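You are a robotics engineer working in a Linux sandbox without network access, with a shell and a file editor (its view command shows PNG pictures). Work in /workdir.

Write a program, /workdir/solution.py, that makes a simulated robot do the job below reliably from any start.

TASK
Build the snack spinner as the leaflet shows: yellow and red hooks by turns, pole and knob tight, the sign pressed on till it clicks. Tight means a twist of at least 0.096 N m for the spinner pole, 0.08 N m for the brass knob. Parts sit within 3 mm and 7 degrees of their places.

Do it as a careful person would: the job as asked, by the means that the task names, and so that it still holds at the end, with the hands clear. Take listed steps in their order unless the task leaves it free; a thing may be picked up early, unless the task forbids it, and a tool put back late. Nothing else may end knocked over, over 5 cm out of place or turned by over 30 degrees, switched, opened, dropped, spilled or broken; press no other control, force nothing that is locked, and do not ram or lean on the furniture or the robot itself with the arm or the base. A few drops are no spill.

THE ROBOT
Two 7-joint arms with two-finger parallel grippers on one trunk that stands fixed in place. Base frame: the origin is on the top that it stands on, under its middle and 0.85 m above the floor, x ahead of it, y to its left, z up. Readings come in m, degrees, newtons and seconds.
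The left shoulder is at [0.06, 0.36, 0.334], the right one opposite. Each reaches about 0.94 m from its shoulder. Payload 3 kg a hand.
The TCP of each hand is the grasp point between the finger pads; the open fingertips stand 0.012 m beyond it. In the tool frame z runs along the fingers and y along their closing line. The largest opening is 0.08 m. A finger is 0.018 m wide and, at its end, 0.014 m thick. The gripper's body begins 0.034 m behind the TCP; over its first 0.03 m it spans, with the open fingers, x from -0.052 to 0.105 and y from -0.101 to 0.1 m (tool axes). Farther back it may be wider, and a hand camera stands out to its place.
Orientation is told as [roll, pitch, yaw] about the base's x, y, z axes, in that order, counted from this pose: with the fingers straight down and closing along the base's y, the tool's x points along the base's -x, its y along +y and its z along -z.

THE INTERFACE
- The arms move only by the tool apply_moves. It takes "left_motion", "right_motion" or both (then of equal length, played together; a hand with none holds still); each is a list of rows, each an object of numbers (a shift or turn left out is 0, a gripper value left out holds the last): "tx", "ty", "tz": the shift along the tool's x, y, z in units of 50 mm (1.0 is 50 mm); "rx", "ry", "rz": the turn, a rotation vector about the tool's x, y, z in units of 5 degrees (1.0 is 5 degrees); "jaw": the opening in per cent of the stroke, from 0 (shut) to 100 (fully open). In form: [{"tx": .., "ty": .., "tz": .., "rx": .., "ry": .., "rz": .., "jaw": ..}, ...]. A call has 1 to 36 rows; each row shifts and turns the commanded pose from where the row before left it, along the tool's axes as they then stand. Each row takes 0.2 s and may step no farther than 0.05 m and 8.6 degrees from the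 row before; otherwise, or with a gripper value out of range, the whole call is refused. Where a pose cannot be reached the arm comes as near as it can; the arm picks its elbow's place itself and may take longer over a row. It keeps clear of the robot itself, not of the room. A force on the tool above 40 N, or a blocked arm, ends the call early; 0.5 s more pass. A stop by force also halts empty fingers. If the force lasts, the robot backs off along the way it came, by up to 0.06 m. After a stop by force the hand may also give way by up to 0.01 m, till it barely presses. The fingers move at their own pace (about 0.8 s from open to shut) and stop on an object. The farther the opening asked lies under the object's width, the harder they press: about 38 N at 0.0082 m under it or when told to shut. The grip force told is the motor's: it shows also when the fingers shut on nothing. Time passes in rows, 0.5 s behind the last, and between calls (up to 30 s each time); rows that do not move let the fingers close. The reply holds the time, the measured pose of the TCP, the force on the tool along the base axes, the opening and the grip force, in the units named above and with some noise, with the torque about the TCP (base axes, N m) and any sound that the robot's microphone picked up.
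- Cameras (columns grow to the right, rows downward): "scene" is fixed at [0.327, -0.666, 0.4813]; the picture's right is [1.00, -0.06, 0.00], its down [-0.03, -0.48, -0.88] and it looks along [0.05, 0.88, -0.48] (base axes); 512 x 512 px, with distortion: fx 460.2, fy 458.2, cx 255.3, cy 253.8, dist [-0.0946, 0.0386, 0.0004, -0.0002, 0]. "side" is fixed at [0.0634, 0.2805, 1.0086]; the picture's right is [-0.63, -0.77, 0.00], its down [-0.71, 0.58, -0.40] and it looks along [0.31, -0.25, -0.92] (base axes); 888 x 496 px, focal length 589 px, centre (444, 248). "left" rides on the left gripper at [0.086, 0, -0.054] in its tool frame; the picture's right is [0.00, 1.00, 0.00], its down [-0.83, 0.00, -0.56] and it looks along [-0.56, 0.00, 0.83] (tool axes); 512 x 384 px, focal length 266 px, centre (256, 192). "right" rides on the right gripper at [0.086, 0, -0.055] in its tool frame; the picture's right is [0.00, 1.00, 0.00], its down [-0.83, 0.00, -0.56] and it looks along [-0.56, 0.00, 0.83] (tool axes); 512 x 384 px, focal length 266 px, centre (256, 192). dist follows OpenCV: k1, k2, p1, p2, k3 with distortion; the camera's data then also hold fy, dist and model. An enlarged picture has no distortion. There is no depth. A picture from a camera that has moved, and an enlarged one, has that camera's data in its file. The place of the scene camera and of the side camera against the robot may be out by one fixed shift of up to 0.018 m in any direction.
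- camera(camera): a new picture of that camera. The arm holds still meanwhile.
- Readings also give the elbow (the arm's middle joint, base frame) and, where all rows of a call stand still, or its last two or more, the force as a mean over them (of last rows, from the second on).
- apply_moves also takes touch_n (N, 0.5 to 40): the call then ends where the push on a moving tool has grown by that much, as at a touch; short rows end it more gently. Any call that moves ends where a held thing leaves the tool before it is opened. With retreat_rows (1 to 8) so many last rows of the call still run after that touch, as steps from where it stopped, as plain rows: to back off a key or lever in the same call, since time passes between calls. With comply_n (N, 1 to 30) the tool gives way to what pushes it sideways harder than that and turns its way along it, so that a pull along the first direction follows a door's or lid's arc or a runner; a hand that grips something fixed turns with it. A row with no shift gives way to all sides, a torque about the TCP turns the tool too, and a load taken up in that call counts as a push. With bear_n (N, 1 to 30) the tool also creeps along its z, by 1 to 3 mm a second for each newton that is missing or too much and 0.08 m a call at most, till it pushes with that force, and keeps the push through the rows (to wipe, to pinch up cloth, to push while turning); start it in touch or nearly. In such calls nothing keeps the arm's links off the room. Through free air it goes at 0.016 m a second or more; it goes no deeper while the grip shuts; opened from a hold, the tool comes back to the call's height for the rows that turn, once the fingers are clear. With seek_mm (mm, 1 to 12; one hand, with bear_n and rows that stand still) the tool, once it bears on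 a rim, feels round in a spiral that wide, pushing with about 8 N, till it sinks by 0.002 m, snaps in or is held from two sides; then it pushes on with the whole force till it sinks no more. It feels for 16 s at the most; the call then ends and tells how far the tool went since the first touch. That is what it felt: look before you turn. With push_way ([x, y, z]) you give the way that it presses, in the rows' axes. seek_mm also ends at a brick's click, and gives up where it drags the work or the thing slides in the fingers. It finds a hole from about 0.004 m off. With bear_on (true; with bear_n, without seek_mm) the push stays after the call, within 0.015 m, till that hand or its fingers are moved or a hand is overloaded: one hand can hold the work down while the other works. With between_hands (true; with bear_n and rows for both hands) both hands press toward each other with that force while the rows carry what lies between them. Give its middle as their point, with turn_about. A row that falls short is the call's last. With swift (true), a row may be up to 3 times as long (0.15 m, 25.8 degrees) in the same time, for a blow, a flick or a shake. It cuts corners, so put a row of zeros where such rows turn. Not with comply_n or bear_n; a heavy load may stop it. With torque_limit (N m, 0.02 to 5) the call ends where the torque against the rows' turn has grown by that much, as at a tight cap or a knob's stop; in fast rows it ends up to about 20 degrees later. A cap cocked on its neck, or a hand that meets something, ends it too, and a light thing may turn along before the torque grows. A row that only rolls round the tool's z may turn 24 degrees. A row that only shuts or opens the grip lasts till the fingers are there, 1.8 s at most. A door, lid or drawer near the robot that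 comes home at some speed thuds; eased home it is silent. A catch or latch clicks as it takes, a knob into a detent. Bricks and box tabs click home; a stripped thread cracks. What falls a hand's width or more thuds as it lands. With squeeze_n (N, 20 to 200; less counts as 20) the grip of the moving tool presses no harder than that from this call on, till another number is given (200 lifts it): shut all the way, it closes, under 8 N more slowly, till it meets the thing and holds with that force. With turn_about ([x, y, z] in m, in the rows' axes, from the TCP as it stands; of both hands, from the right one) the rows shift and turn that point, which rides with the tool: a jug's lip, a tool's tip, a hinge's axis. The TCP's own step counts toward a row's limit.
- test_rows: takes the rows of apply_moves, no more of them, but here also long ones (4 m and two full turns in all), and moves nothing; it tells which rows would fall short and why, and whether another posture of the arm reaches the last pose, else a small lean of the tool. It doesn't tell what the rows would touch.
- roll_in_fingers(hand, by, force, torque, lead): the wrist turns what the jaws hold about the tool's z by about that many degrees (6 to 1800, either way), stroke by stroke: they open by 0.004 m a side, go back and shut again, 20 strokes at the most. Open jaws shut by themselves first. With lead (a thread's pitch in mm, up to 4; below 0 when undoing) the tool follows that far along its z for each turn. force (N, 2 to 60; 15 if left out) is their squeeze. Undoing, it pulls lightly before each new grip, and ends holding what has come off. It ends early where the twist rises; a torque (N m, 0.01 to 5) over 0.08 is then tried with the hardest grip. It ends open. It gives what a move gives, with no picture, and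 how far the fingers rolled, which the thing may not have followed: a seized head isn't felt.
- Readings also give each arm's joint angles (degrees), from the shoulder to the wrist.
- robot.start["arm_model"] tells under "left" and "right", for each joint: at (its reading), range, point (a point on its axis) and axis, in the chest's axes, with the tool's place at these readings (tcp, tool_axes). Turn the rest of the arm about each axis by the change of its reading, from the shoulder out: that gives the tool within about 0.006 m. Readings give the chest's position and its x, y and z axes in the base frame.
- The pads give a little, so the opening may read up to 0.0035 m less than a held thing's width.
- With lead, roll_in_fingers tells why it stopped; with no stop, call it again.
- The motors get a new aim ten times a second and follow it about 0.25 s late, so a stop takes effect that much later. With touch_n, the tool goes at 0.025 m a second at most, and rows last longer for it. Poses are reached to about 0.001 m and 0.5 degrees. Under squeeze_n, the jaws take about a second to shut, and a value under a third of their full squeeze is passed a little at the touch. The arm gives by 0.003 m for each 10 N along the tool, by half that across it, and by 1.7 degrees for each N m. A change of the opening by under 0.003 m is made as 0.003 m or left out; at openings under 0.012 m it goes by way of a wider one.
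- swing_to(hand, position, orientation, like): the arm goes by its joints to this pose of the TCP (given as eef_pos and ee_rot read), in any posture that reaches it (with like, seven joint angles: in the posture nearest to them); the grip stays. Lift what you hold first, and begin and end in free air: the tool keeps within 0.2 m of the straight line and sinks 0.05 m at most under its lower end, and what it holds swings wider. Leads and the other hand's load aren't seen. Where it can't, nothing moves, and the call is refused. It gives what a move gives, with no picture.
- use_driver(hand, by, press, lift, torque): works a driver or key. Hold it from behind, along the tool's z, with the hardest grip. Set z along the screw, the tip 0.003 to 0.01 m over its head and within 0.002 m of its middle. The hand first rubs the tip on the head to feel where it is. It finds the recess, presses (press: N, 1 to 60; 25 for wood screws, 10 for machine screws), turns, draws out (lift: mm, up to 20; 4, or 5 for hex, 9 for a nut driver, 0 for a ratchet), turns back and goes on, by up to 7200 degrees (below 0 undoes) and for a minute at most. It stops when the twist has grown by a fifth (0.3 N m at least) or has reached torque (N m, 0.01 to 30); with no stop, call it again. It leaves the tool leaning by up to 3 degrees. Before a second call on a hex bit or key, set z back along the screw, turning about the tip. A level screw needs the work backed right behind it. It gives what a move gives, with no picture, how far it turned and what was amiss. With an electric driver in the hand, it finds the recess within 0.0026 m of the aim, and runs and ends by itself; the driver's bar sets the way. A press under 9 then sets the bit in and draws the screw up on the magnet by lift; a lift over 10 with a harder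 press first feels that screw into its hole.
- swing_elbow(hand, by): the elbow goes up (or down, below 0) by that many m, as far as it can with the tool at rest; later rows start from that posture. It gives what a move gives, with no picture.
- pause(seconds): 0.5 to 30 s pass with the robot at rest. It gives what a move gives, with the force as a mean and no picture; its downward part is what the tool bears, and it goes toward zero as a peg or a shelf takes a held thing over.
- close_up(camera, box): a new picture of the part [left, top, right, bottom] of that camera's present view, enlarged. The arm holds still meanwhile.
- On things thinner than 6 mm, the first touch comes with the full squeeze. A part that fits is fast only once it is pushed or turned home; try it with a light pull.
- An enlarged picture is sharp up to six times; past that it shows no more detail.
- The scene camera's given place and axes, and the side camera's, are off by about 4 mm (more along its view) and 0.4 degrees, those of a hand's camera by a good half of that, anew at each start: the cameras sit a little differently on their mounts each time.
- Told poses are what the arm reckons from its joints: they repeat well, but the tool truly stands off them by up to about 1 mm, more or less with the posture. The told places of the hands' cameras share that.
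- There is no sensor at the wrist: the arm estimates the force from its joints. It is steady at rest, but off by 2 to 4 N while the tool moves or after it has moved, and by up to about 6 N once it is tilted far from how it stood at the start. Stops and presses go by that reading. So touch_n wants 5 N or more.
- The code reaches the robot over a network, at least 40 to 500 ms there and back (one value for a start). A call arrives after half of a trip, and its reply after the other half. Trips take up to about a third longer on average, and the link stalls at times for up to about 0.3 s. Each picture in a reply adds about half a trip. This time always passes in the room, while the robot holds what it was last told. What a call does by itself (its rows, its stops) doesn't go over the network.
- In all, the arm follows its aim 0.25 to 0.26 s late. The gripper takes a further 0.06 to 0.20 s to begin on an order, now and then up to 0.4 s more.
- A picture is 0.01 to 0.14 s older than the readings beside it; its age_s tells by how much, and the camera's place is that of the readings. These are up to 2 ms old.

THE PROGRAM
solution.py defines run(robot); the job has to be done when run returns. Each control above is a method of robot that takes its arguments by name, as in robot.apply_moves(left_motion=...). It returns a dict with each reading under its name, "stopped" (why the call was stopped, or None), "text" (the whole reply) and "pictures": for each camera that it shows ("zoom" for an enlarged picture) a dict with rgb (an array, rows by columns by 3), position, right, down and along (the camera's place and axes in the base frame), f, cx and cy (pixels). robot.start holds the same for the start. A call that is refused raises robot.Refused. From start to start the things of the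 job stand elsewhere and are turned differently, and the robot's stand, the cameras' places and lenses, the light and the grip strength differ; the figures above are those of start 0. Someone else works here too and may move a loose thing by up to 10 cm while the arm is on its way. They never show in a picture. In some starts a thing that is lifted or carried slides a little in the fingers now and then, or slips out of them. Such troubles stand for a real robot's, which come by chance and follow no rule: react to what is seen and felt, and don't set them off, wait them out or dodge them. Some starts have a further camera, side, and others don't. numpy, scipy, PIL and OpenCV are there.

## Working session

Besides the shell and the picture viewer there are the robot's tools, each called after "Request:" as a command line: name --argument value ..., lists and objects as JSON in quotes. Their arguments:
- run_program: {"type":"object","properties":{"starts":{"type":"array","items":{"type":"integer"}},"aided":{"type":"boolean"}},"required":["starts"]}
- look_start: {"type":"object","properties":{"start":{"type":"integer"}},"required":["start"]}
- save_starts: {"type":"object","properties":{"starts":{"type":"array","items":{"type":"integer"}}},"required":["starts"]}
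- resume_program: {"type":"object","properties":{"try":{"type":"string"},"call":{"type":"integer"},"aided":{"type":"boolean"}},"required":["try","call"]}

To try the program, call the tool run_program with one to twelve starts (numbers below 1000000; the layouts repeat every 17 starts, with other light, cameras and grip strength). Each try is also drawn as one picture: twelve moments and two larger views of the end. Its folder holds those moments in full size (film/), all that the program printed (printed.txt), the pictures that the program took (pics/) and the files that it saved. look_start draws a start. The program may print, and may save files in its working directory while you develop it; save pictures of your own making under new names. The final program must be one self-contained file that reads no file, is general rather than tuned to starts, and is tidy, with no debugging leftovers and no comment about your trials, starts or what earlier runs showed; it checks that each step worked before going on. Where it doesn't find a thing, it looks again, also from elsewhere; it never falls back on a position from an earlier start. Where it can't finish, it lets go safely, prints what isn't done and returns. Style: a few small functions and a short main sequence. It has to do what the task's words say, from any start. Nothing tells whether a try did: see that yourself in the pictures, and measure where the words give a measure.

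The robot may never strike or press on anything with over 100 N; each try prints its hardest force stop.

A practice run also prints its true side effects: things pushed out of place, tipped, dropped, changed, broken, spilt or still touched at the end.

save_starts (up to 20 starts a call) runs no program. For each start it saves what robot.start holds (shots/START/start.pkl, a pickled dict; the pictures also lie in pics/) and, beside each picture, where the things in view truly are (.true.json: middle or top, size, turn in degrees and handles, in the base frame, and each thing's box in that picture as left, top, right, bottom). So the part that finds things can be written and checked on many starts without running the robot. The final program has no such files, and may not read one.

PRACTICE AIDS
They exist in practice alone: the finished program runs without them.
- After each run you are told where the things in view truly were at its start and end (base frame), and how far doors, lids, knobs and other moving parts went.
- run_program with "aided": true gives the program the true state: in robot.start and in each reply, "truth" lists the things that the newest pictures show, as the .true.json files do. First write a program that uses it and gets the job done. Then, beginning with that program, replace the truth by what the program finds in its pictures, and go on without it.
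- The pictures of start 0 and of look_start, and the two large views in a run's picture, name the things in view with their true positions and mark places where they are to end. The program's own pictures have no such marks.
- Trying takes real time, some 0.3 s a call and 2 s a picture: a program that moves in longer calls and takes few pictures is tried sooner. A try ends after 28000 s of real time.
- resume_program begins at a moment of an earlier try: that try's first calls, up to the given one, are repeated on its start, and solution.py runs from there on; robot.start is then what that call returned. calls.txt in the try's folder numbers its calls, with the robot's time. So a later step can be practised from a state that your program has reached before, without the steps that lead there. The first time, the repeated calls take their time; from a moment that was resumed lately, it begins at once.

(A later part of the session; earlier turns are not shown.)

```bash
cd /workdir && ls && wc -l src/* && cat mk.sh && cat src/a_geom.py src/b_arm.py
```

```text
base.py
cal.py
cell0.py
ck5.pkl
dims.py
e1.py
e10.py
e11.py
e12.py
e13.py
e2.py
e3.py
e4.py
e5.py
e6a.py
e6b.py
e6c.py
e7.py
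e8.py
e9.py
err.pkl
fing.py
g.py
heldset.py
hfit.py
kin.py
last.sh
log.txt
logs.py
main.py
mk.sh
mont.py
off.py
old
pics
q1.py
q10.py
q2.py
q3.py
q4.py
q5.py
q6.py
q7.py
q8.py
q9.py
rep.py
res.py
runs
shots
solution.py
src
start0
surveys
sv.py
sv2.py
t.py
t2.py
t3.py
t4.py
tools_sum.py
top.py
x1.py
x2.py
x3.py
x4.py
   95 src/a_geom.py
  356 src/b_arm.py
  240 src/c_view.py
  206 src/d2_find.py
   79 src/d_parts.py
  482 src/e_job.py
   48 src/z_dbg.py
 1506 total
# usage: sh mk.sh [checkpoint|-] [last step] [extra files]
cd /workdir; R=${1:--}; L=${2:-99}; [ $# -gt 1 ] && shift 2 || shift $#
cat src/a_geom.py src/b_arm.py src/c_view.py src/d_parts.py src/d2_find.py src/e_job.py src/z_dbg.py main.py "$@" > solution.py
if [ "$R" = - ]; then echo "RESUME, LAST = None, $L" >> solution.py; else echo "RESUME, LAST = '/workdir/$R', $L" >> solution.py; fi
python3 -c "import ast;ast.parse(open('/workdir/solution.py').read())"
import itertools
import re

import cv2
import numpy as np
from scipy.spatial.transform import Rotation

inv, norm = np.linalg.inv, np.linalg.norm
X, Y, Z = 0, 1, 2
MM = 0.001
RANDOM = np.random.default_rng(0)


class Trouble(Exception):
    """A step did not work out."""


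# ---------------------------------------------------------------- poses and solids

def shift(x=0.0, y=0.0, z=0.0):
    T = np.eye(4)
    T[:3, 3] = x, y, z
    return T


def turn(axis, degrees):
    """A turn about a coordinate axis; an array of angles gives a stack of poses."""
    a = np.radians(degrees)
    i, j = (axis + 1) % 3, (axis + 2) % 3
    T = np.zeros(np.shape(a) + (4, 4)) + np.eye(4)
    T[..., i, i] = T[..., j, j] = np.cos(a)
    T[..., j, i], T[..., i, j] = np.sin(a), -np.sin(a)
    return T


def pose(position, rotvec=(0, 0, 0)):
    T = shift(*position)
    T[:3, :3] = Rotation.from_rotvec(rotvec).as_matrix()
    return T


def rotvec_of(T):
    return Rotation.from_matrix(T[:3, :3]).as_rotvec()


def carry(T, points):
    """Points moved by a pose, or by each of a stack of poses."""
    return np.asarray(points) @ np.swapaxes(T[..., :3, :3], -1, -2) + T[..., None, :3, 3]


def unit(v):
    return v / (norm(v, axis=-1, keepdims=True) + 1e-12)


def heading(v):
    return np.degrees(np.arctan2(v[1], v[0]))


def angle_between(a, b):
    return np.degrees(np.arccos(np.clip(unit(a) @ unit(b), -1, 1)))


def box(xs, ys, zs, at=np.eye(4)):
    low, high = np.array([xs, ys, zs], float).T
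    return at @ shift(*(low + high) / 2), (high - low) / 2, False


def bar(xs, ys, zs, at=np.eye(4)):
    """A box given in millimetres."""
    return box(*np.array([xs, ys, zs]) * MM, at)


def rod(radius, z0, z1, at=np.eye(4)):
    """A cylinder along z, given in millimetres."""
    return at @ shift(z=(z0 + z1) / 2 * MM), np.array([radius, radius, (z1 - z0) / 2]) * MM, True


def placed(T, solids):
    return [(T @ at, half, is_round) for at, half, is_round in solids]


def gaps_to(balls, solids):
    """The gap between a set of balls (x, y, z, radius) and each of the solids."""
    at, half, is_round = map(np.array, zip(*solids))
    back = inv(at)[:, :3].astype(np.float32)
    centres = balls[..., :3].astype(np.float32)
    x, y, z = (abs(centres @ back[:, k, :3].T + back[:, k, 3]) for k in (X, Y, Z))
    sides = [p - h for p, h in zip((np.where(is_round, np.hypot(x, y), x), y, z), half.T.astype(np.float32))]
    sides[Y] = np.where(is_round, sides[X], sides[Y])
    x, y, z = (np.maximum(side, 0) for side in sides)
    outside = np.sqrt(x * x + y * y * ~is_round + z * z)
    return (outside + np.minimum(np.maximum.reduce(sides), 0) - balls[..., 3:]).min(-2)


DOWN = turn(Y, 180)  # the tool with its fingers straight down


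# ---------------------------------------------------------------- the arms

UPPER_ARM, FOREARM, WRIST = np.array([[0.0825, 0, 0.316], [-0.0825, 0, 0.384], [-0.088, 0, 0.207]])
CAMERA = shift(0.086, 0, -0.0545) @ turn(Y, -34.15) @ turn(Z, 90)  # x right, y down, z ahead

# Balls (x, y, z, radius) that wrap each link, with some room to spare.
COLUMN_BALLS = [(0, 0, z, 0.094) for z in np.linspace(-0.33, -0.05, 8)] + [(0, 0.06, 0, 0.08), (0, -0.06, 0, 0.08)]
UPPER_BALLS = [(0, 0, 0.08, 0.08), (0, 0, 0.16, 0.075), (0.03, 0, 0.24, 0.075),
               (0.0825, 0.05, 0.316, 0.075), (0.0825, -0.05, 0.316, 0.075)]
FORE_BALLS = [(-0.07, 0, 0.07, 0.075), (-0.0825, 0, 0.14, 0.075), (-0.0825, 0, 0.22, 0.085), (-0.0825, 0, 0.3, 0.085)]
BULGE_BALLS = [(0, -0.08, -0.08, 0.04)]
WRIST_BALLS = [(0, 0.04, 0, 0.065), (0, -0.04, 0, 0.065), (-0.088, 0, -0.03, 0.06)]
HAND_BALLS = ([(0, y, z, 0.026) for y in np.linspace(-0.082, 0.082, 9) for z in (-0.055, -0.083)]
              + [(-0.039, 0, z, 0.022) for z in (-0.06, -0.08)] + [(0.09, 0, -0.071, 0.026), (0.055, 0, -0.085, 0.015)]
              + [(0, 0, z, 0.052) for z in (-0.14, -0.18, -0.22)] + [(0.05, 0.05, -0.125, 0.03), (0.05, -0.05, -0.125, 0.03)])

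FINGER_EDGES = [((8.79, 8.79), (9.47, 9.47), (-5, 8)), ((-7, 7), (8.35, 8.35), (-5.6, -5.6)), ((8.79, 8.79), (14.35, 14.35), (-5, 8)),
                ((8.79, 8.79), (3, 7), (-5.6, -5.6)), ((-8.79, -8.79), (1.5, 6), (-5.6, -5.6))]  # in mm from the middle of a pad
PARKED = np.array([0, -60, 0, 125, 0, 85, -45.0])
LOW_THINGS = box((0, 1), (-1, 1), (0, 0.035))  # whatever may lie on the table


def finger_balls(opening):
    tips = [(x, s * (opening / 2 + y), 0.009, 0.003) for s in (-1, 1) for x in (-0.006, 0.006) for y in (0.003, 0.011)]
    return tips + [(0, s * (opening / 2 + y), z, r) for s in (-1, 1) for y, z, r in ((0.007, 0, 0.01), (0.016, -0.02, 0.014))]


def hand_solids(opening):
    """The fingers and the palm, as far as they may hide things from a camera."""
    solids = [box((-0.021, 0.021), (-0.102, 0.102), (-0.1, -0.034))]
    for side in turn(Z, [0, 180]) @ shift(y=opening / 2):
        solids += [box((-0.0095, 0.0095), (0, 0.0145), (-0.007, 0.0125), side),
                   box((-0.011, 0.011), (0.006, 0.027), (-0.035, -0.006), side)]
    return solids


def balls_around(solids):
    """Balls strung along the longest side of each solid."""
    balls = []
    for at, half, _ in solids:
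        long, radius = half.argmax(), np.sort(half)[1]
        reach = half[long] - radius
        for s in np.linspace(-reach, reach, int(2 * reach / 0.02) + 2):
            balls.append((*(at[:3, 3] + s * at[:3, long]), radius))
    return balls


def moved_balls(T, balls):
    balls = np.asarray(balls, float)
    centres = carry(T, balls[:, :3])
    return np.concatenate([centres, np.broadcast_to(balls[:, 3:], centres.shape[:-1] + (1,))], -1)


def ball_gap(a, b):
    """Least gap between two sets of balls, for each posture."""
    squares = (a[..., :, None, :3] ** 2).sum(-1) + (b[..., None, :, :3] ** 2).sum(-1) - 2 * a[..., :3] @ np.swapaxes(b[..., :3], -1, -2)
    return (np.sqrt(abs(squares)) - a[..., :, None, 3] - b[..., None, :, 3]).min((-1, -2))


def crowding(gaps, wanted):
    """A cost for gaps that are narrower than wanted; it is prohibitive where there is no gap."""
    return (np.maximum(0, 1 - gaps / wanted) ** 2).sum(-1) + 99 * (gaps.min(-1) <= 0)


class Arm:
    """One arm: its readings, kinematics, path planning and camera."""

    def __init__(self, cell, name):
        model = cell.readings["arm_model"][name]
        self.cell, self.robot, self.name = cell, cell.robot, name
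        self.base = shift(*np.add(model["point"][0], cell.readings["chest position"]))
        self.sign = np.sign(model["axis"][0][2])
        self.low, self.high = np.array(model["range"], float).T
        self.first_picture, self.camera_error = cell.readings["pictures"][name], np.eye(4)
        self.held, self.grip, self.source = None, None, None  # the part carried, its pose in the tool frame and where it was taken
        self.shunned = []  # postures in which the arm got blocked

    def read(self, key):
        return np.array(self.cell.readings[f"{self.name}_{key}"], float)

    @property
    def joints(self):
        return self.read("joint angles")

    @property
    def tool(self):
        roll, pitch, yaw = self.read("ee_rot")
        return shift(*self.read("eef_pos")) @ turn(Z, yaw) @ turn(Y, pitch) @ turn(X, roll) @ DOWN

    @property
    def push(self):
        """The upward force on the tool."""
        return self.read("ft_force")[Z]

    @property
    def load(self):
        return placed(self.grip, self.held.shape.solids) if self.held else []

    @property
    def other(self):
        return next(arm for arm in self.cell.arms if arm is not self)

    def links(self, q):
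        """Poses of the upper arm, the forearm, the wrist and the tool."""
        a, b, c, d, e, f, g = np.moveaxis(q, -1, 0)
        upper = self.base @ turn(Z, self.sign * a) @ turn(Y, b) @ turn(Z, self.sign * c)
        fore = upper @ shift(*UPPER_ARM) @ turn(Y, d)
        wrist = fore @ shift(*FOREARM) @ turn(Z, self.sign * e) @ turn(Y, f)
        return upper, fore, wrist, wrist @ shift(*WRIST) @ turn(Z, self.sign * g)

    def postures(self, tool, step=8.0):
        """All postures that put the tool there, one for every few degrees of the last joint."""
        q7 = np.tile(np.arange(self.low[6], self.high[6], step), 2)
        wrist = inv(self.base) @ tool @ turn(Z, -self.sign * q7) @ shift(*-WRIST)
        span, a, b = wrist[:, :3, 3], norm(UPPER_ARM), norm(FOREARM)
        with np.errstate(invalid="ignore"):
            q4 = np.degrees(np.arccos(((span ** 2).sum(1) - a * a - b * b) / (2 * a * b))) + angle_between(UPPER_ARM, FOREARM)
            in_fore = turn(Y, -q4)[:, :3, :3] @ UPPER_ARM + FOREARM
            in_wrist = np.einsum("nij,ni->nj", wrist[:, :3, :3], span)
            q5 = np.degrees(np.arcsin(-in_wrist[:, 1] / in_fore[:, 0]))
        q5[len(q5) // 2:] = 180 - q5[len(q5) // 2:]
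        q6 = np.degrees(np.arctan2(in_fore[:, 0] * np.cos(np.radians(q5)), in_fore[:, 2]) - np.arctan2(in_wrist[:, 0], in_wrist[:, 2]))
        upper = wrist @ turn(Y, -q6) @ turn(Z, -q5) @ turn(Y, -q4)
        q1, q3 = np.degrees([np.arctan2(upper[:, 1, 2], upper[:, 0, 2]), np.arctan2(upper[:, 2, 1], -upper[:, 2, 0])])
        q2 = np.degrees(np.arccos(np.clip(upper[:, 2, 2], -1, 1)))
        q = np.c_[self.sign * q1, q2, self.sign * q3, q4, self.sign * q5, q6, q7]
        q = np.r_[q, q * [1, -1, 1, 1, 1, 1, 1] + [180, 0, 180, 0, 0, 0, 0]]
        middle = (self.low + self.high) / 2
        q = (q - middle + 180) % 360 - 180 + middle
        return q[self.slack(q) > 4]

    def slack(self, q):
        """Degrees left to the nearest joint limit."""
        return np.minimum(q - self.low, self.high - q).min(-1)

    def balls(self, q, fingers):
        upper, fore, wrist, tool = self.links(q)
        column = self.base @ turn(Z, self.sign * q[..., 0])
        frames = column, upper, fore, wrist @ turn(Y, -q[..., 5]), wrist, tool
        return list(map(moved_balls, frames, (COLUMN_BALLS, UPPER_BALLS, FORE_BALLS, BULGE_BALLS, WRIST_BALLS, HAND_BALLS + fingers)))

    def fingers(self):
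        """Balls that wrap the fingers and what they carry."""
        return finger_balls(self.read("width")) + balls_around(self.load)

    def clearance(self, q, fingers, solids, alone=False):
        """How far these postures keep from each solid, from the arm itself and from the other arm."""
        column, upper, fore, bulge, wrist, hand = self.balls(q, fingers)
        moving = np.concatenate([upper, fore, bulge, wrist, hand], -2)
        other = self.other.balls(self.other.joints, finger_balls(self.other.read("width")))
        gaps = [ball_gap(hand, np.concatenate([column, upper], -2)) - 0.01, ball_gap(wrist, column) + 0.01, ball_gap(bulge, column) - 0.012,
                ball_gap(hand, fore[..., :3, :]) + 0.02, ball_gap(moving, other[0] if alone else np.concatenate(other)) - 0.01]
        return np.concatenate([gaps_to(moving, solids), np.stack(gaps, -1)], -1)

    def ease(self, q):
        """A cost that is low for an open posture with the elbow up."""
        elbow = self.links(q)[1][..., :3, 3]
        twisted = (((q - (self.low + self.high) / 2) * [1 / 200, 0, 1 / 150, 0, 1 / 120, 0, 1 / 300]) ** 2).sum(-1)
        shunned = sum(3 * np.exp(-(norm(q - blocked, axis=-1) / 50) ** 2) for blocked in self.shunned)
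        return 3 * (0.66 - elbow[..., 2]) + 0.6 * np.maximum(0, 1 - self.slack(q) / 20) + twisted + shunned

    def choose(self, ways, costs=None, fingers=None, solids=None, alone=False, enough=3):
        """The ways that the arm can follow, best first, each as (cost, index, first posture).

        A way is a list of tool poses with short straight moves between them.
        """
        fingers, solids = fingers or self.fingers(), solids or self.cell.obstacles()
        costs = np.zeros(len(ways)) if costs is None else np.array(costs, float)
        hand_costs = np.zeros(len(ways))
        for i, way in enumerate(ways):
            steps = np.array([way[0]] + [T for a, b in itertools.pairwise(way) for T in list(between(a, b, 3))[1:]])
            hand_gaps = gaps_to(moved_balls(steps, HAND_BALLS), solids).min(0)
            finger_gaps = gaps_to(moved_balls(steps, fingers), solids).min(0)
            hand_costs[i] = crowding(hand_gaps - 0.003, 0.03) + crowding(finger_gaps, 0.008)
        costs, found = costs + hand_costs, []
        for i in np.argsort(costs, kind="stable"):
            if costs[i] > 50 or (len(found) >= enough and costs[i] + 1 > sorted(found)[enough - 1][0]):
                break
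            q = self.postures(ways[i][0])
            first = q = q[np.argsort(self.ease(q))[:14]]
            cost = np.zeros(len(q))
            for k, tool in enumerate(ways[i] if len(q) else ()):
                if k:
                    ahead = np.r_[self.postures(tool), [q[0] + 360]]
                    apart = abs(ahead[None] - q[:, None]).max(-1)
                    q, cost = ahead[apart.argmin(1)], cost + 99 * (apart.min(1) > 40)
                gaps = self.clearance(q, [], solids, alone)
                cost = np.maximum(cost, self.ease(q) + crowding(gaps, 0.03))
            cost += costs[i] + norm(first - self.joints, axis=1) / 600
            if len(cost) and cost.min() < 50:
                found.append((cost.min(), i, first[cost.argmin()]))
        return sorted(found, key=lambda f: f[0])

    def route(self, goal):
        """Postures that lead to the goal through free air: two random trees, joined and shortened."""
        fingers, solids = self.fingers(), self.cell.obstacles() + placed(self.other.tool, self.other.load) + [LOW_THINGS]
        ends = np.array([self.joints, goal])
        end_gaps = self.clearance(ends, fingers, solids)

        def free(a, b):
            q = np.linspace(a, b, int(abs(b - a).max() / 2.5) + 2)
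            near_ends = end_gaps - 0.002 + 0.0004 * norm(q[:, None] - ends, axis=-1)[..., None]
            return (self.clearance(q, fingers, solids) > np.minimum(margin, near_ends.min(1))).all()

        trees, margin = [[[ends[0]]], [[goal]]], 0.025
        path = list(ends) if free(*ends) else None
        for k in range(1200):
            if path:
                break
            margin = max(0.01, 0.025 - k / 20000)
            mine, theirs = trees[k % 2], trees[1 - k % 2]
            aim = ends[0] + RANDOM.random() * (goal - ends[0]) + RANDOM.normal(0, 15 + k / 20, 7)
            aim = np.clip(aim, self.low + 6, self.high - 6)
            branch = min(mine, key=lambda b: norm(b[-1] - aim))
            aim = branch[-1] + (aim - branch[-1]) * min(1, RANDOM.uniform(10, 60) / norm(aim - branch[-1]))
            if free(branch[-1], aim):
                mine.append(branch + [aim])
                meet = min(theirs, key=lambda b: norm(b[-1] - aim))
                if free(aim, meet[-1]):
                    path = (mine[-1] + meet[::-1])[::-1 if k % 2 else 1]
        if not path:
            return None
        short = [0]
        while short[-1] < len(path) - 1:
            short.append(next(j for j in range(len(path) - 1, short[-1], -1) if j == short[-1] + 1 or free(path[short[-1]], path[j])))
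        return [q for a, b in itertools.pairwise(short)
                for q in np.linspace(path[a], path[b], int(abs(path[b] - path[a])[:6].max() / 50) + 2)[1:]]

    def call(self, control, **arguments):
        self.cell.readings.update(getattr(self.robot, control)(**arguments))
        self.cell.sounds += re.findall(r"heard: *(\w+)", self.cell.readings["text"])
        if "blocked" in str(self.cell.readings["stopped"]):
            self.shunned.append(self.joints); debug("   blocked", self.name, self.joints)
        if self.held and (self.read("width") < 0.003 or "left the tool" in str(self.cell.readings["stopped"])):
            lost, self.held = self.held, None
            lost.base, lost.place, lost.dropped = None, None, True
            raise Trouble(f"the {lost.name} slipped out of the fingers")
        return self.cell.readings["stopped"]

    def swing(self, goal):
        """Go to a posture through free air; tell whether the arm got there."""
        for _ in range(3):
            path = self.route(goal)
            if path is None:
                return False
            if all(self.hop(q) for q in path):
                return True
        return False

    def hop(self, q, halvings=2):
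        """Go to a nearby posture by the joints or, where the robot declines that, by rows."""
        T = self.links(q)[3]
        angles = Rotation.from_matrix((T @ DOWN)[:3, :3]).as_euler("xyz", degrees=True)
        try:
            stopped = self.call("swing_to", hand=self.name, position=T[:3, 3].tolist(), orientation=angles.tolist(), like=q.tolist())
        except self.robot.Refused:
            if halvings and abs(q - self.joints).max() > 25:
                return self.hop((q + self.joints) / 2, halvings - 1) and self.hop(q, halvings - 1)
            debug("   by rows", self.name, self.joints.round(), q.round())
            stopped = self.follow(self.links(np.linspace(self.joints, q, 25)[1:])[3])
        if stopped:
            raise Trouble(f"the {self.name} arm was stopped on its way: {stopped}")
        return abs(self.joints - q).max() < 20 and norm((self.tool - T)[:3, 3]) < 0.01

    def go(self, ways, costs=None, **limits):
        """Swing to the start of the best of these ways and tell which it was."""
        for _, i, q in self.choose(ways, costs, **limits)[:4]:
            if self.swing(q):
                return i
        raise Trouble(f"the {self.name} arm finds no way to where it is needed")

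    def rows(self, rows, **options):
        return self.call("apply_moves", **{f"{self.name}_motion": rows}, **options)

    def follow(self, poses, **options):
        """Go through these poses, a row for each; tell why the move stopped early, if it did."""
        steps = [inv(a) @ b for a, b in itertools.pairwise([self.tool, *poses])]
        rows = [np.r_[T[:3, 3] / 0.05, np.degrees(rotvec_of(T)) / 5].tolist() for T in steps]
        return self.rows([dict(zip(("tx", "ty", "tz", "rx", "ry", "rz"), row)) for row in rows], **options)

    def move(self, tool, step=0.01, **options):
        """Go straight to a pose, by rows of at most that step."""
        change = inv(self.tool) @ tool
        count = min(36, int(max(norm(change[:3, 3]) / step, norm(rotvec_of(change)) / 0.12)) + 1)
        return self.follow(list(between(self.tool, tool, count))[1:], **options)

    def settle(self, tool):
        """Go to a pose in free air and take out what the arm falls short by."""
        for _ in range(4):
            error = inv(self.tool) @ tool
            if norm(error[:3, 3]) < 0.0004 and norm(rotvec_of(error)) < 0.005:
                break
            if self.move(tool):
                raise Trouble(f"the {self.name} hand was stopped: {self.cell.readings['stopped']}")

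    def feel(self, tool, force=6):
        """Go slowly to a pose, but stop at a touch; tell how far the tool is short of it."""
        for _ in range(4):
            before = self.tool
            if not self.move(tool, 0.003, touch_n=force) or norm((self.tool - before)[:3, 3]) < 0.0015:
                break
        return norm((tool - self.tool)[:3, 3])

    def roll(self, degrees, lead=0.0, **options):
        """Turn about the tool's z, following a thread of that lead."""
        count = int(abs(degrees) / 40) + 6
        if self.rows([{"rz": degrees / count / 5, "tz": degrees / count / 360 * lead / 0.05}] * count, **options):
            raise Trouble(f"the {self.name} hand was stopped: {self.cell.readings['stopped']}")

    def view_from(self, tool):
        """What the hand's camera would take in with the tool at that pose."""
        screens = placed(tool, hand_solids(self.read("width")) + self.load)
        return View(self.first_picture, tool @ CAMERA @ self.camera_error, screens)

    def picture(self, point=None, radius=None, with_load=True):
        """A picture from the hand's camera; with a point, enlarged so that it just shows that radius round it."""
        if point is None:
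            reply = self.robot.camera(camera=self.name)
        else:
            whole = self.view_from(self.tool)
            half = whole.size / 2 * np.clip(whole.f * radius / carry(inv(whole.eye), [point])[0, Z] / (whole.size[1] / 2), 1 / 6, 1)
            corner = np.clip(whole.project(point) - half, 0, whole.size - 2 * half).astype(int)
            reply = self.robot.close_up(camera=self.name, box=[int(v) for v in (*corner, *(corner + 2 * half))])
        picture = next(iter(reply["pictures"].values()))
        screens = [s for arm in self.cell.arms for s in placed(arm.tool, hand_solids(arm.read("width")) + arm.load * with_load)]
        return View(picture, told_eye(picture) @ self.camera_error, screens)

    def calibrate(self):
        """Find how the camera sits on its mount, from the edges of the open fingers."""
        edges = Shape([], [bar(xs, np.sort(side * np.add(ys, 40)), zs) for xs, ys, zs in FINGER_EDGES for side in (-1, 1)])
        self.camera_error, tool = np.eye(4), self.tool
        views = [self.picture(point, 0.018) for point in carry(tool, [(0.005, 0.047, 0), (0.005, -0.047, 0)])]
        for view in views:
            view.screens = []
        poses = tool @ CAMERA @ grid((0.007, 0.007, 0.01), (0.001, 0.001, 0.002)) @ inv(CAMERA)
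        starts = likeliest(poses, support(edges, tool, views, poses, 4), 6, [edges.low, edges.high], 0.001)
        T, quality = max((fit(edges, T, views, (0.004, 0.004, 0.004, 0.2, 0.2, 0.2), prior=tool) for T in starts), key=lambda found: found[1])
        self.camera_error = inv(views[0].eye) @ tool @ inv(T) @ views[0].eye
        debug("cal", self.name, quality, self.camera_error[:3, 3] * 1000, np.degrees(rotvec_of(self.camera_error)))
        return quality > 0.5

    def park(self):
        if abs(self.joints - PARKED).max() > 10:
            self.swing(PARKED)

    def jaws(self, opening, squeeze=200):
        self.rows([{"jaw": float(np.clip(opening / 0.08 * 100, 0, 100))}], squeeze_n=squeeze)
        return float(self.read("width"))


def between(a, b, count):
    """Evenly spaced poses from a to b, both included."""
    change = inv(a) @ b
    return (a @ pose(change[:3, 3] * s, rotvec_of(change) * s) for s in np.linspace(0, 1, count + 1))
```

```bash
cd /workdir && cat src/c_view.py src/d_parts.py
```

```text
# ---------------------------------------------------------------- pictures

def told_eye(picture):
    eye = shift(*picture["position"])
    eye[:3, :3] = Rotation.from_matrix(np.transpose([picture[k] for k in ("right", "down", "along")])).as_matrix()
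    return eye


class View:
    """A picture with the camera that took it."""

    def __init__(self, picture, eye, screens):
        self.picture, self.rgb = picture, picture["rgb"]
        self.eye, self.screens, self.blurred = eye, screens, {}
        self.f, self.centre = picture["f"], np.array([picture["cx"], picture["cy"]]) - 0.5
        self.size = np.array(self.rgb.shape[1::-1])

    def project(self, points):
        p = (points - self.eye[:3, 3]) @ self.eye[:3, :3]
        return self.centre + self.f * p[..., :2] / np.maximum(p[..., 2:], 1e-4)

    def trace(self, T, edges):
        """Where the edges of a part at that pose lie in the picture, and their normals there."""
        pixels = self.project(carry(T, edges[:, :3]))
        along = unit(self.project(carry(T, edges[:, :3] + 1e-4 * edges[:, 3:])) - pixels)
        return pixels, along[..., ::-1] * [1, -1]

    def rays(self, pixels):
        flat = (np.asarray(pixels, float) - self.centre) / self.f
        return unit(np.concatenate([flat, np.ones(flat.shape[:-1] + (1,))], -1)) @ self.eye[:3, :3].T

    def at_height(self, pixels, z):
        rays = self.rays(pixels)
        return self.eye[:3, 3] + rays * (z - self.eye[2, 3]) / np.minimum(rays[..., 2:], -1e-3)

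    def sample(self, pixels, blur):
        if blur not in self.blurred:
            self.blurred[blur] = cv2.GaussianBlur(np.sqrt(self.rgb.astype(np.float32) + 8) * 16, (0, 0), blur)
        pixels = pixels.astype(np.float32)
        return cv2.remap(self.blurred[blur], pixels[..., 0], pixels[..., 1], cv2.INTER_LINEAR, borderMode=cv2.BORDER_REPLICATE)

    def coloured(self, hues, saturation=0.3):
        """The pixels with a hue in that range, once the colour cast is taken out."""
        rgb = cv2.GaussianBlur(self.rgb.astype(np.float32), (0, 0), 1) + 4
        hsv = cv2.cvtColor(rgb / np.median(rgb / rgb.mean(-1, keepdims=True), (0, 1)), cv2.COLOR_RGB2HSV)
        return ((hsv[..., 0] - hues[0]) % 360 < hues[1] - hues[0]) & (hsv[..., 1] > saturation)

    def shows(self, points, border=4):
        pixels = self.project(points)
        return ((pixels > border) & (pixels < self.size - border)).all(-1)


def passage(points, eye, solid, growth):
    """Where the ways from the points to the eye enter and leave a solid, as shares of their length."""
    at, half, is_round = solid
    half = half + growth
    p = (points - at[:3, 3]) @ at[:3, :3]
    d = (eye - points) @ at[:3, :3] + 1e-12
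    low, high = np.sort([(-half - p) / d, (half - p) / d], 0)
    enter, leave = np.maximum(low.max(1), 0), np.minimum(high.min(1), 1)
    if is_round:
        a, b = (d[:, :2] ** 2).sum(1), (p[:, :2] * d[:, :2]).sum(1)
        root = np.sqrt(np.maximum(b * b - a * ((p[:, :2] ** 2).sum(1) - half[0] ** 2), 0))
        enter, leave = np.maximum(enter, (-b - root) / a), np.minimum(leave, (-b + root) / a)
    return enter, leave


def hidden(points, eye, solids):
    """Which points lie behind one of the solids, seen from the eye."""
    return np.any([np.less(*passage(points, eye, solid, -0.0001)) for solid in solids] + [np.zeros(len(points), bool)], 0)


def line(a, b, spacing):
    """Points along a straight edge, each followed by the edge's direction."""
    a, b = np.array(a, float), np.array(b, float)
    count = int(norm(b - a) / spacing)
    return np.c_[a + np.outer((np.arange(count) + 0.5) / max(count, 1), b - a), np.tile(unit(b - a), (count, 1))]


def edges_of(solid, eye, spacing):
    """The rims, corners and outline of a solid."""
    at, half, is_round = solid
    if is_round:
        radius, _, height = half
        a = np.linspace(0, 2 * np.pi, int(2 * np.pi * radius / spacing) + 6, endpoint=False)
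        edges = [np.c_[radius * np.cos(a), radius * np.sin(a), z + 0 * a, -np.sin(a), np.cos(a), 0 * a] for z in {-height, height}]
        x, y, _ = carry(inv(at), [eye])[0]
        for side in (-1, 1) if np.hypot(x, y) > radius else ():
            b = np.arctan2(y, x) + side * np.arccos(radius / np.hypot(x, y))
            edges.append(line(*[(radius * np.cos(b), radius * np.sin(b), z) for z in (-height, height)], spacing))
    else:
        corners = sorted(set(itertools.product(*zip(-half, half))))
        edges = [line(a, b, spacing) for a, b in itertools.combinations(corners, 2) if np.count_nonzero(np.subtract(a, b)) == 1]
    edges = np.concatenate(edges)
    return np.c_[carry(at, edges[:, :3]), edges[:, 3:] @ at[:3, :3].T]


class Shape:
    """A part: its solids, and the holes in them."""

    def __init__(self, solids, holes=()):
        self.solids, self.holes = list(solids), list(holes)
        corners = np.concatenate([carry(at, [half, -half]) for at, half, _ in self.solids or self.holes])
        self.low, self.high = corners.min(0), corners.max(0)
        self.middle, self.radius = (self.low + self.high) / 2, (self.high - self.low).max() / 2
        self.points = np.concatenate([edges_of(solid, np.zeros(3), self.radius / 10)[:, :3] for solid in self.solids or self.holes])

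    def extent(self, T):
        """The middle of the part at that pose, and a radius that takes it in with room to spare."""
        return carry(T, [self.middle])[0], self.radius + 0.012

    def moved(self, T):
        return Shape(placed(T, self.solids), placed(T, self.holes))

    def exposed(self, T, view, screens):
        """How well the view can show the part: 1 if all of it is in the picture and little of it behind the screens."""
        points = carry(T, self.points)
        return np.mean(view.shows(points)) * min(1, np.mean(~hidden(points, view.eye[:3, 3], view.screens + screens)) / 0.7)

    def outline(self, T, view, screens=()):
        """Points on the edges that the view shows, each followed by its edge's direction, in the part's frame."""
        eye = carry(inv(T), [view.eye[:3, 3]])[0]
        spacing = max(0.0003, 5 * norm(eye - self.middle) / view.f)
        edges = [edges_of(solid, eye, spacing) for solid in self.solids]
        exits = [edge[:, :3] for edge in edges]
        for hole in self.holes:
            edges.append(edges_of(hole, eye, spacing))
            inside = edges[-1][:, :3]
            exits.append(inside + passage(inside, eye, hole, 0.00001)[1][:, None] * (eye - inside))
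        edges, exits = np.concatenate(edges), np.concatenate(exits)
        covered = hidden(exits, eye, self.solids + placed(inv(T), view.screens + list(screens)))
        return edges[view.shows(carry(T, edges[:, :3])) & ~covered]


def rarity(normals):
    """Weights under which the short ends of a long part count as much as its sides."""
    return np.minimum(1, 25 / ((normals @ normals.T) ** 16).sum(1))


def find_edges(view, pixels, normals, reach):
    """For each pixel the offset along its normal to the likeliest edge, and how clear that edge is (0 to 1)."""
    steps = np.arange(-reach - 2, reach + 3) * 1.0
    along = normals[:, ::-1] * [1, -1]
    spots = pixels[:, None] + steps[:, None] * normals[:, None]
    profiles = [view.sample(spots + s * along[:, None], 0.9 if reach < 8 else 1.4) for s in (-2, 0, 2)]
    slope = norm(sum(profile[:, 2:] - profile[:, :-2] for profile in profiles), axis=-1) / 6
    askew = norm(profiles[2] - profiles[0], axis=-1)[:, 2:-2] / 4
    left, middle, right = slope[:, :-2], slope[:, 1:-1], slope[:, 2:]
    clear = middle ** 2 / (middle ** 2 + (1.5 * askew) ** 2 + 2.5 ** 2) * (middle >= left) * (middle >= right)
    best = (clear * middle ** 0.25 * np.exp(-(steps[2:-2] / reach) ** 2)).argmax(1)
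    pick = np.arange(len(best)), best
    offset = steps[2:-2][best] + 0.5 * (left - right)[pick] / np.minimum((left - 2 * middle + right)[pick], -1e-6)
    return offset, clear[pick]


def fit(shape, T, views, play, screens=(), prior=None):
    """Refine a part's pose until its edges lie on those in the views.

    play holds how far the part may be from its prior pose: along (m) and about (degrees) its own x, y and z.
    The result is the pose and the share of the edges that were found there.
    """
    prior = T if prior is None else prior
    weight = 1 / np.maximum(np.r_[play[:3], np.radians(play[3:])], 1e-7) ** 2
    quality = 0.0
    for reach in (8, 5, 3, 2, 2):
        slopes, gaps, clears, shares = [], [], [], []
        for view in views:
            edges = shape.outline(T, view, screens)
            if len(edges) == 0:
                continue
            pixels, normals = view.trace(T, edges)
            offset, clear = find_edges(view, pixels, normals, reach)
            nudged = view.project(carry(T @ NUDGES, edges[:, :3]))
            slopes.append(((nudged - pixels) * normals).sum(-1).T / 1e-6)
            gaps.append(offset)
            clears.append(clear)
            shares.append(rarity(normals))
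        if sum(map(len, gaps)) < 15:
            return T, 0.0
        slopes, gaps, clears, shares = map(np.concatenate, (slopes, gaps, clears, shares))
        away = inv(prior) @ T
        away, step = np.r_[away[:3, 3], rotvec_of(away)], np.zeros(6)
        for scale in reach * np.array([1, 0.6, 0.4, 0.3]):
            trust = 0.3 * shares * clears / (1 + ((gaps - slopes @ step) / scale) ** 2) ** 2
            step = np.linalg.solve(slopes.T * trust @ slopes + np.diag(weight), slopes.T * trust @ gaps - weight * away)
        T = T @ pose(step[:3], step[3:])
        quality = (clears * np.exp(-(gaps - slopes @ step) ** 2 / 3)) @ shares / (shares.sum() + 10)
    return T, quality


NUDGES = np.array([pose(v[:3], v[3:]) for v in np.eye(6) * 1e-6])


def grid(reach, step):
    """Shifts up to that far along x, y and z."""
    axes = [np.arange(-round(r / s), round(r / s) + 1) * s for r, s in np.broadcast(reach, step)]
    return np.array([shift(*p) for p in itertools.product(*axes)])


def support(shape, T, views, poses, blur, screens=()):
    """For each of the poses, all near T, how much contrast there is along the part's edges."""
    score = np.zeros(len(poses))
    for view in views:
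        edges = shape.outline(T, view, screens)
        if len(edges):
            shares = np.cumsum(rarity(view.trace(T, edges)[1]))
            pixels, normals = view.trace(poses, edges[np.unique(np.searchsorted(shares, np.linspace(0, shares[-1], 80)))])
            across, along = (norm(view.sample(pixels + blur * way, blur) - view.sample(pixels - blur * way, blur), axis=-1)
                             for way in (normals, normals[..., ::-1] * [1, -1]))
            score += (across ** 2 / (across ** 2 + (2 * along) ** 2 + 10 ** 2)).sum(1) / (pixels.shape[1] + 5)
    return score


def likeliest(poses, scores, count, marks, apart):
    """The best few of the poses, such that some of the marks lie that far apart between any two."""
    poses, best = poses[np.argsort(-scores)[:3000]], []
    while len(poses) and len(best) < count:
        best.append(poses[0])
        poses = poses[norm(carry(poses, marks) - carry(poses[0], marks), axis=-1).max(1) > apart]
    return best


def fits(shape, guesses, views, moves, play, screens=()):
    """Fit the part from the first guess and from the likeliest of the poses that moves() gives round each guess."""
    poses = [moves(T) for T in guesses]
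    scores = [support(shape, T, views, near, 4, screens) for T, near in zip(guesses, poses)]
    pixel = norm(views[0].eye[:3, 3] - carry(guesses[0], [shape.middle])) / views[0].f
    starts = likeliest(np.concatenate(poses), np.concatenate(scores), 6, [shape.low, shape.high], 12 * pixel)
    return [fit(shape, T, views, play, screens) for T in guesses[:1] + starts]


def best_fit(shape, guess, views, poses, play, screens=()):
    """The pose near the guess that fits best, and its quality."""
    def merit(found):
        away = inv(guess) @ found[0]
        return found[1] - 0.03 * np.log1p((np.r_[away[:3, 3], np.degrees(rotvec_of(away))] / play) ** 2).sum()

    return max(fits(shape, [guess], views, lambda _: poses, play, screens), key=merit)


# ---------------------------------------------------------------- the parts

FOOT = Shape([rod(84.8, 0, 8.5), rod(4, 22, 33.8), rod(3, 33.8, 36)])
DOME = [rod(84.8, 0, 10.5), rod(81.5, 0, 13.3), rod(73, 0, 15.3), rod(60, 0, 22)]  # the foot as the fingers meet it
POLE = Shape([rod(12.6, 0, 22.5), rod(8, 22.5, 145), rod(13.9, 145, 150), rod(5, 150, 182), rod(3, 182, 191.5)])
RING = Shape([rod(13, 0.6, 7.4), rod(12.4, 0, 8)], [rod(5.5, 0, 8)])
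HUB = Shape([rod(29, 0, 22)], [rod(5.45, 0, 22)] + [bar((15, 23), (-4, 4), (22, 22), turn(Z, a)) for a in range(0, 360, 60)])
KNOB = Shape([rod(12.6, 0, 28.8), rod(3.2, 28.8, 39.4), rod(2.2, 39.4, 40.4)], [rod(3, 0, 0), rod(12.65, 13.6, 13.6)])
HOOK = Shape([bar((-3.6, 46), (-3.7, 3.7), (0, 15.7)), bar((-3.7, 3.7), (-3.7, 3.7), (-12.6, 0)), bar((-2.6, 2.6), (-2.6, 2.6), (-15, -14.5)),
              rod(1.6, 46, 94, shift(z=0.008) @ turn(Y, 90)), rod(1.6, 0, 14.1, shift(0.094, 0, 0.008) @ turn(Y, 45))])
SIGN = Shape([bar((-44, 44), (-2.95, 2.95), (14.5, 64)), rod(7.5, 0, 14.5)])
PEGS = [(30, -45), (90, 0), (0, 25), (-80, 35), (-80, -35)]
PART_BOARD = Shape([bar((-125, 125), (-75, 75), (0, 10))] + [rod(3.5, 10, 21, shift(x * MM, y * MM)) for x, y in PEGS])
HOOK_BOARD = Shape([bar((-30, 140), (-125, 125), (-21, 0))])
LEAFLET = Shape([bar((0, 0), (-210, 210), (0, 297), turn(Y, 28))])

RED, YELLOW, GREEN, TEAL = (-12, 12), (30, 55), (120, 155), (160, 195)
ALL_ROUND = np.arange(0, 360, 15)


def lying(level, yaws=(0,), tilt=0, axis=Y):
    """Ways to lie on the table: tilted about an axis, turned by the yaws, with the main solid's middle that many mm up."""
    return [shift(z=level * MM) @ turn(Z, yaw) @ turn(axis, tilt) for yaw in yaws]


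def grips(height, tilts, at=np.eye(4)):
    """Tool poses from above with the fingertips that many mm over a place on the part, each with its cost."""
    return [(at @ shift(z=height * MM + 0.008 * np.cos(a) + 0.009 * abs(np.sin(a))) @ DOWN @ turn(Y, tilt) @ shift(z=-0.004), abs(tilt) / 40)
            for tilt, a in zip(tilts, np.radians(tilts))]


class Part:
    """A thing on the table. Its frame has z up as it sits on the spinner, and its origin at its base."""

    def __init__(self, name, shape, rests, hues=None, grasps=(), spins=(0,), depth=0.0, falls=()):
        self.name, self.shape, self.hues = name, shape, hues
        self.mark = shape.solids[0][0][:3, 3]  # the middle of its main solid
        self.rests = [T @ shift(*-self.mark) for T in rests]  # the ways it may lie
        self.falls = [T @ shift(*-self.mark) for T in falls]  # further ways, once it has been dropped
        self.grasps = grasps  # its width in mm and where the fingers take it: as a rule, and when it has fallen over
        self.spins = turn(Z, spins)  # the turns that leave it the same to the fingers
        self.depth = depth * MM  # how far it goes down from its first touch to its seat
        tilt = np.degrees(0.003 / shape.radius)
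        self.play = np.array([0.005, 0.005, 0.005, tilt, tilt, tilt] if grasps else [0.005, 0.005, 0.0005, 0.02, 0.02, tilt])
        self.base, self.place = None, None  # what it sits on, if it moves with that, and its pose there
        self.dropped, self.fallen = False, False

    @property
    def lies(self):
        return self.rests + self.falls * self.dropped

    @property
    def width(self):
        return self.grasps[self.fallen][0] * MM

    @property
    def holds(self):
        return self.grasps[self.fallen][1]

    def sweep(self, T):
        """A ball that takes in the part, however it may lie at the place of that pose."""
        points = carry(np.array(self.lies), self.shape.points).reshape(-1, 3) + carry(T, [self.mark]) * [1, 1, 0]
        return (points.min(0) + points.max(0)) / 2, np.ptp(points, axis=0).max() / 2 + 0.012

    @property
    def pose(self):
        if self.base is None:
            return self.place
        return None if self.base.pose is None else self.base.pose @ self.place

    @pose.setter
    def pose(self, T):
        self.place = T if self.base is None else inv(self.base.pose) @ T

    @property
    def solids(self):
        return [] if self.pose is None else placed(self.pose, self.shape.solids)
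```

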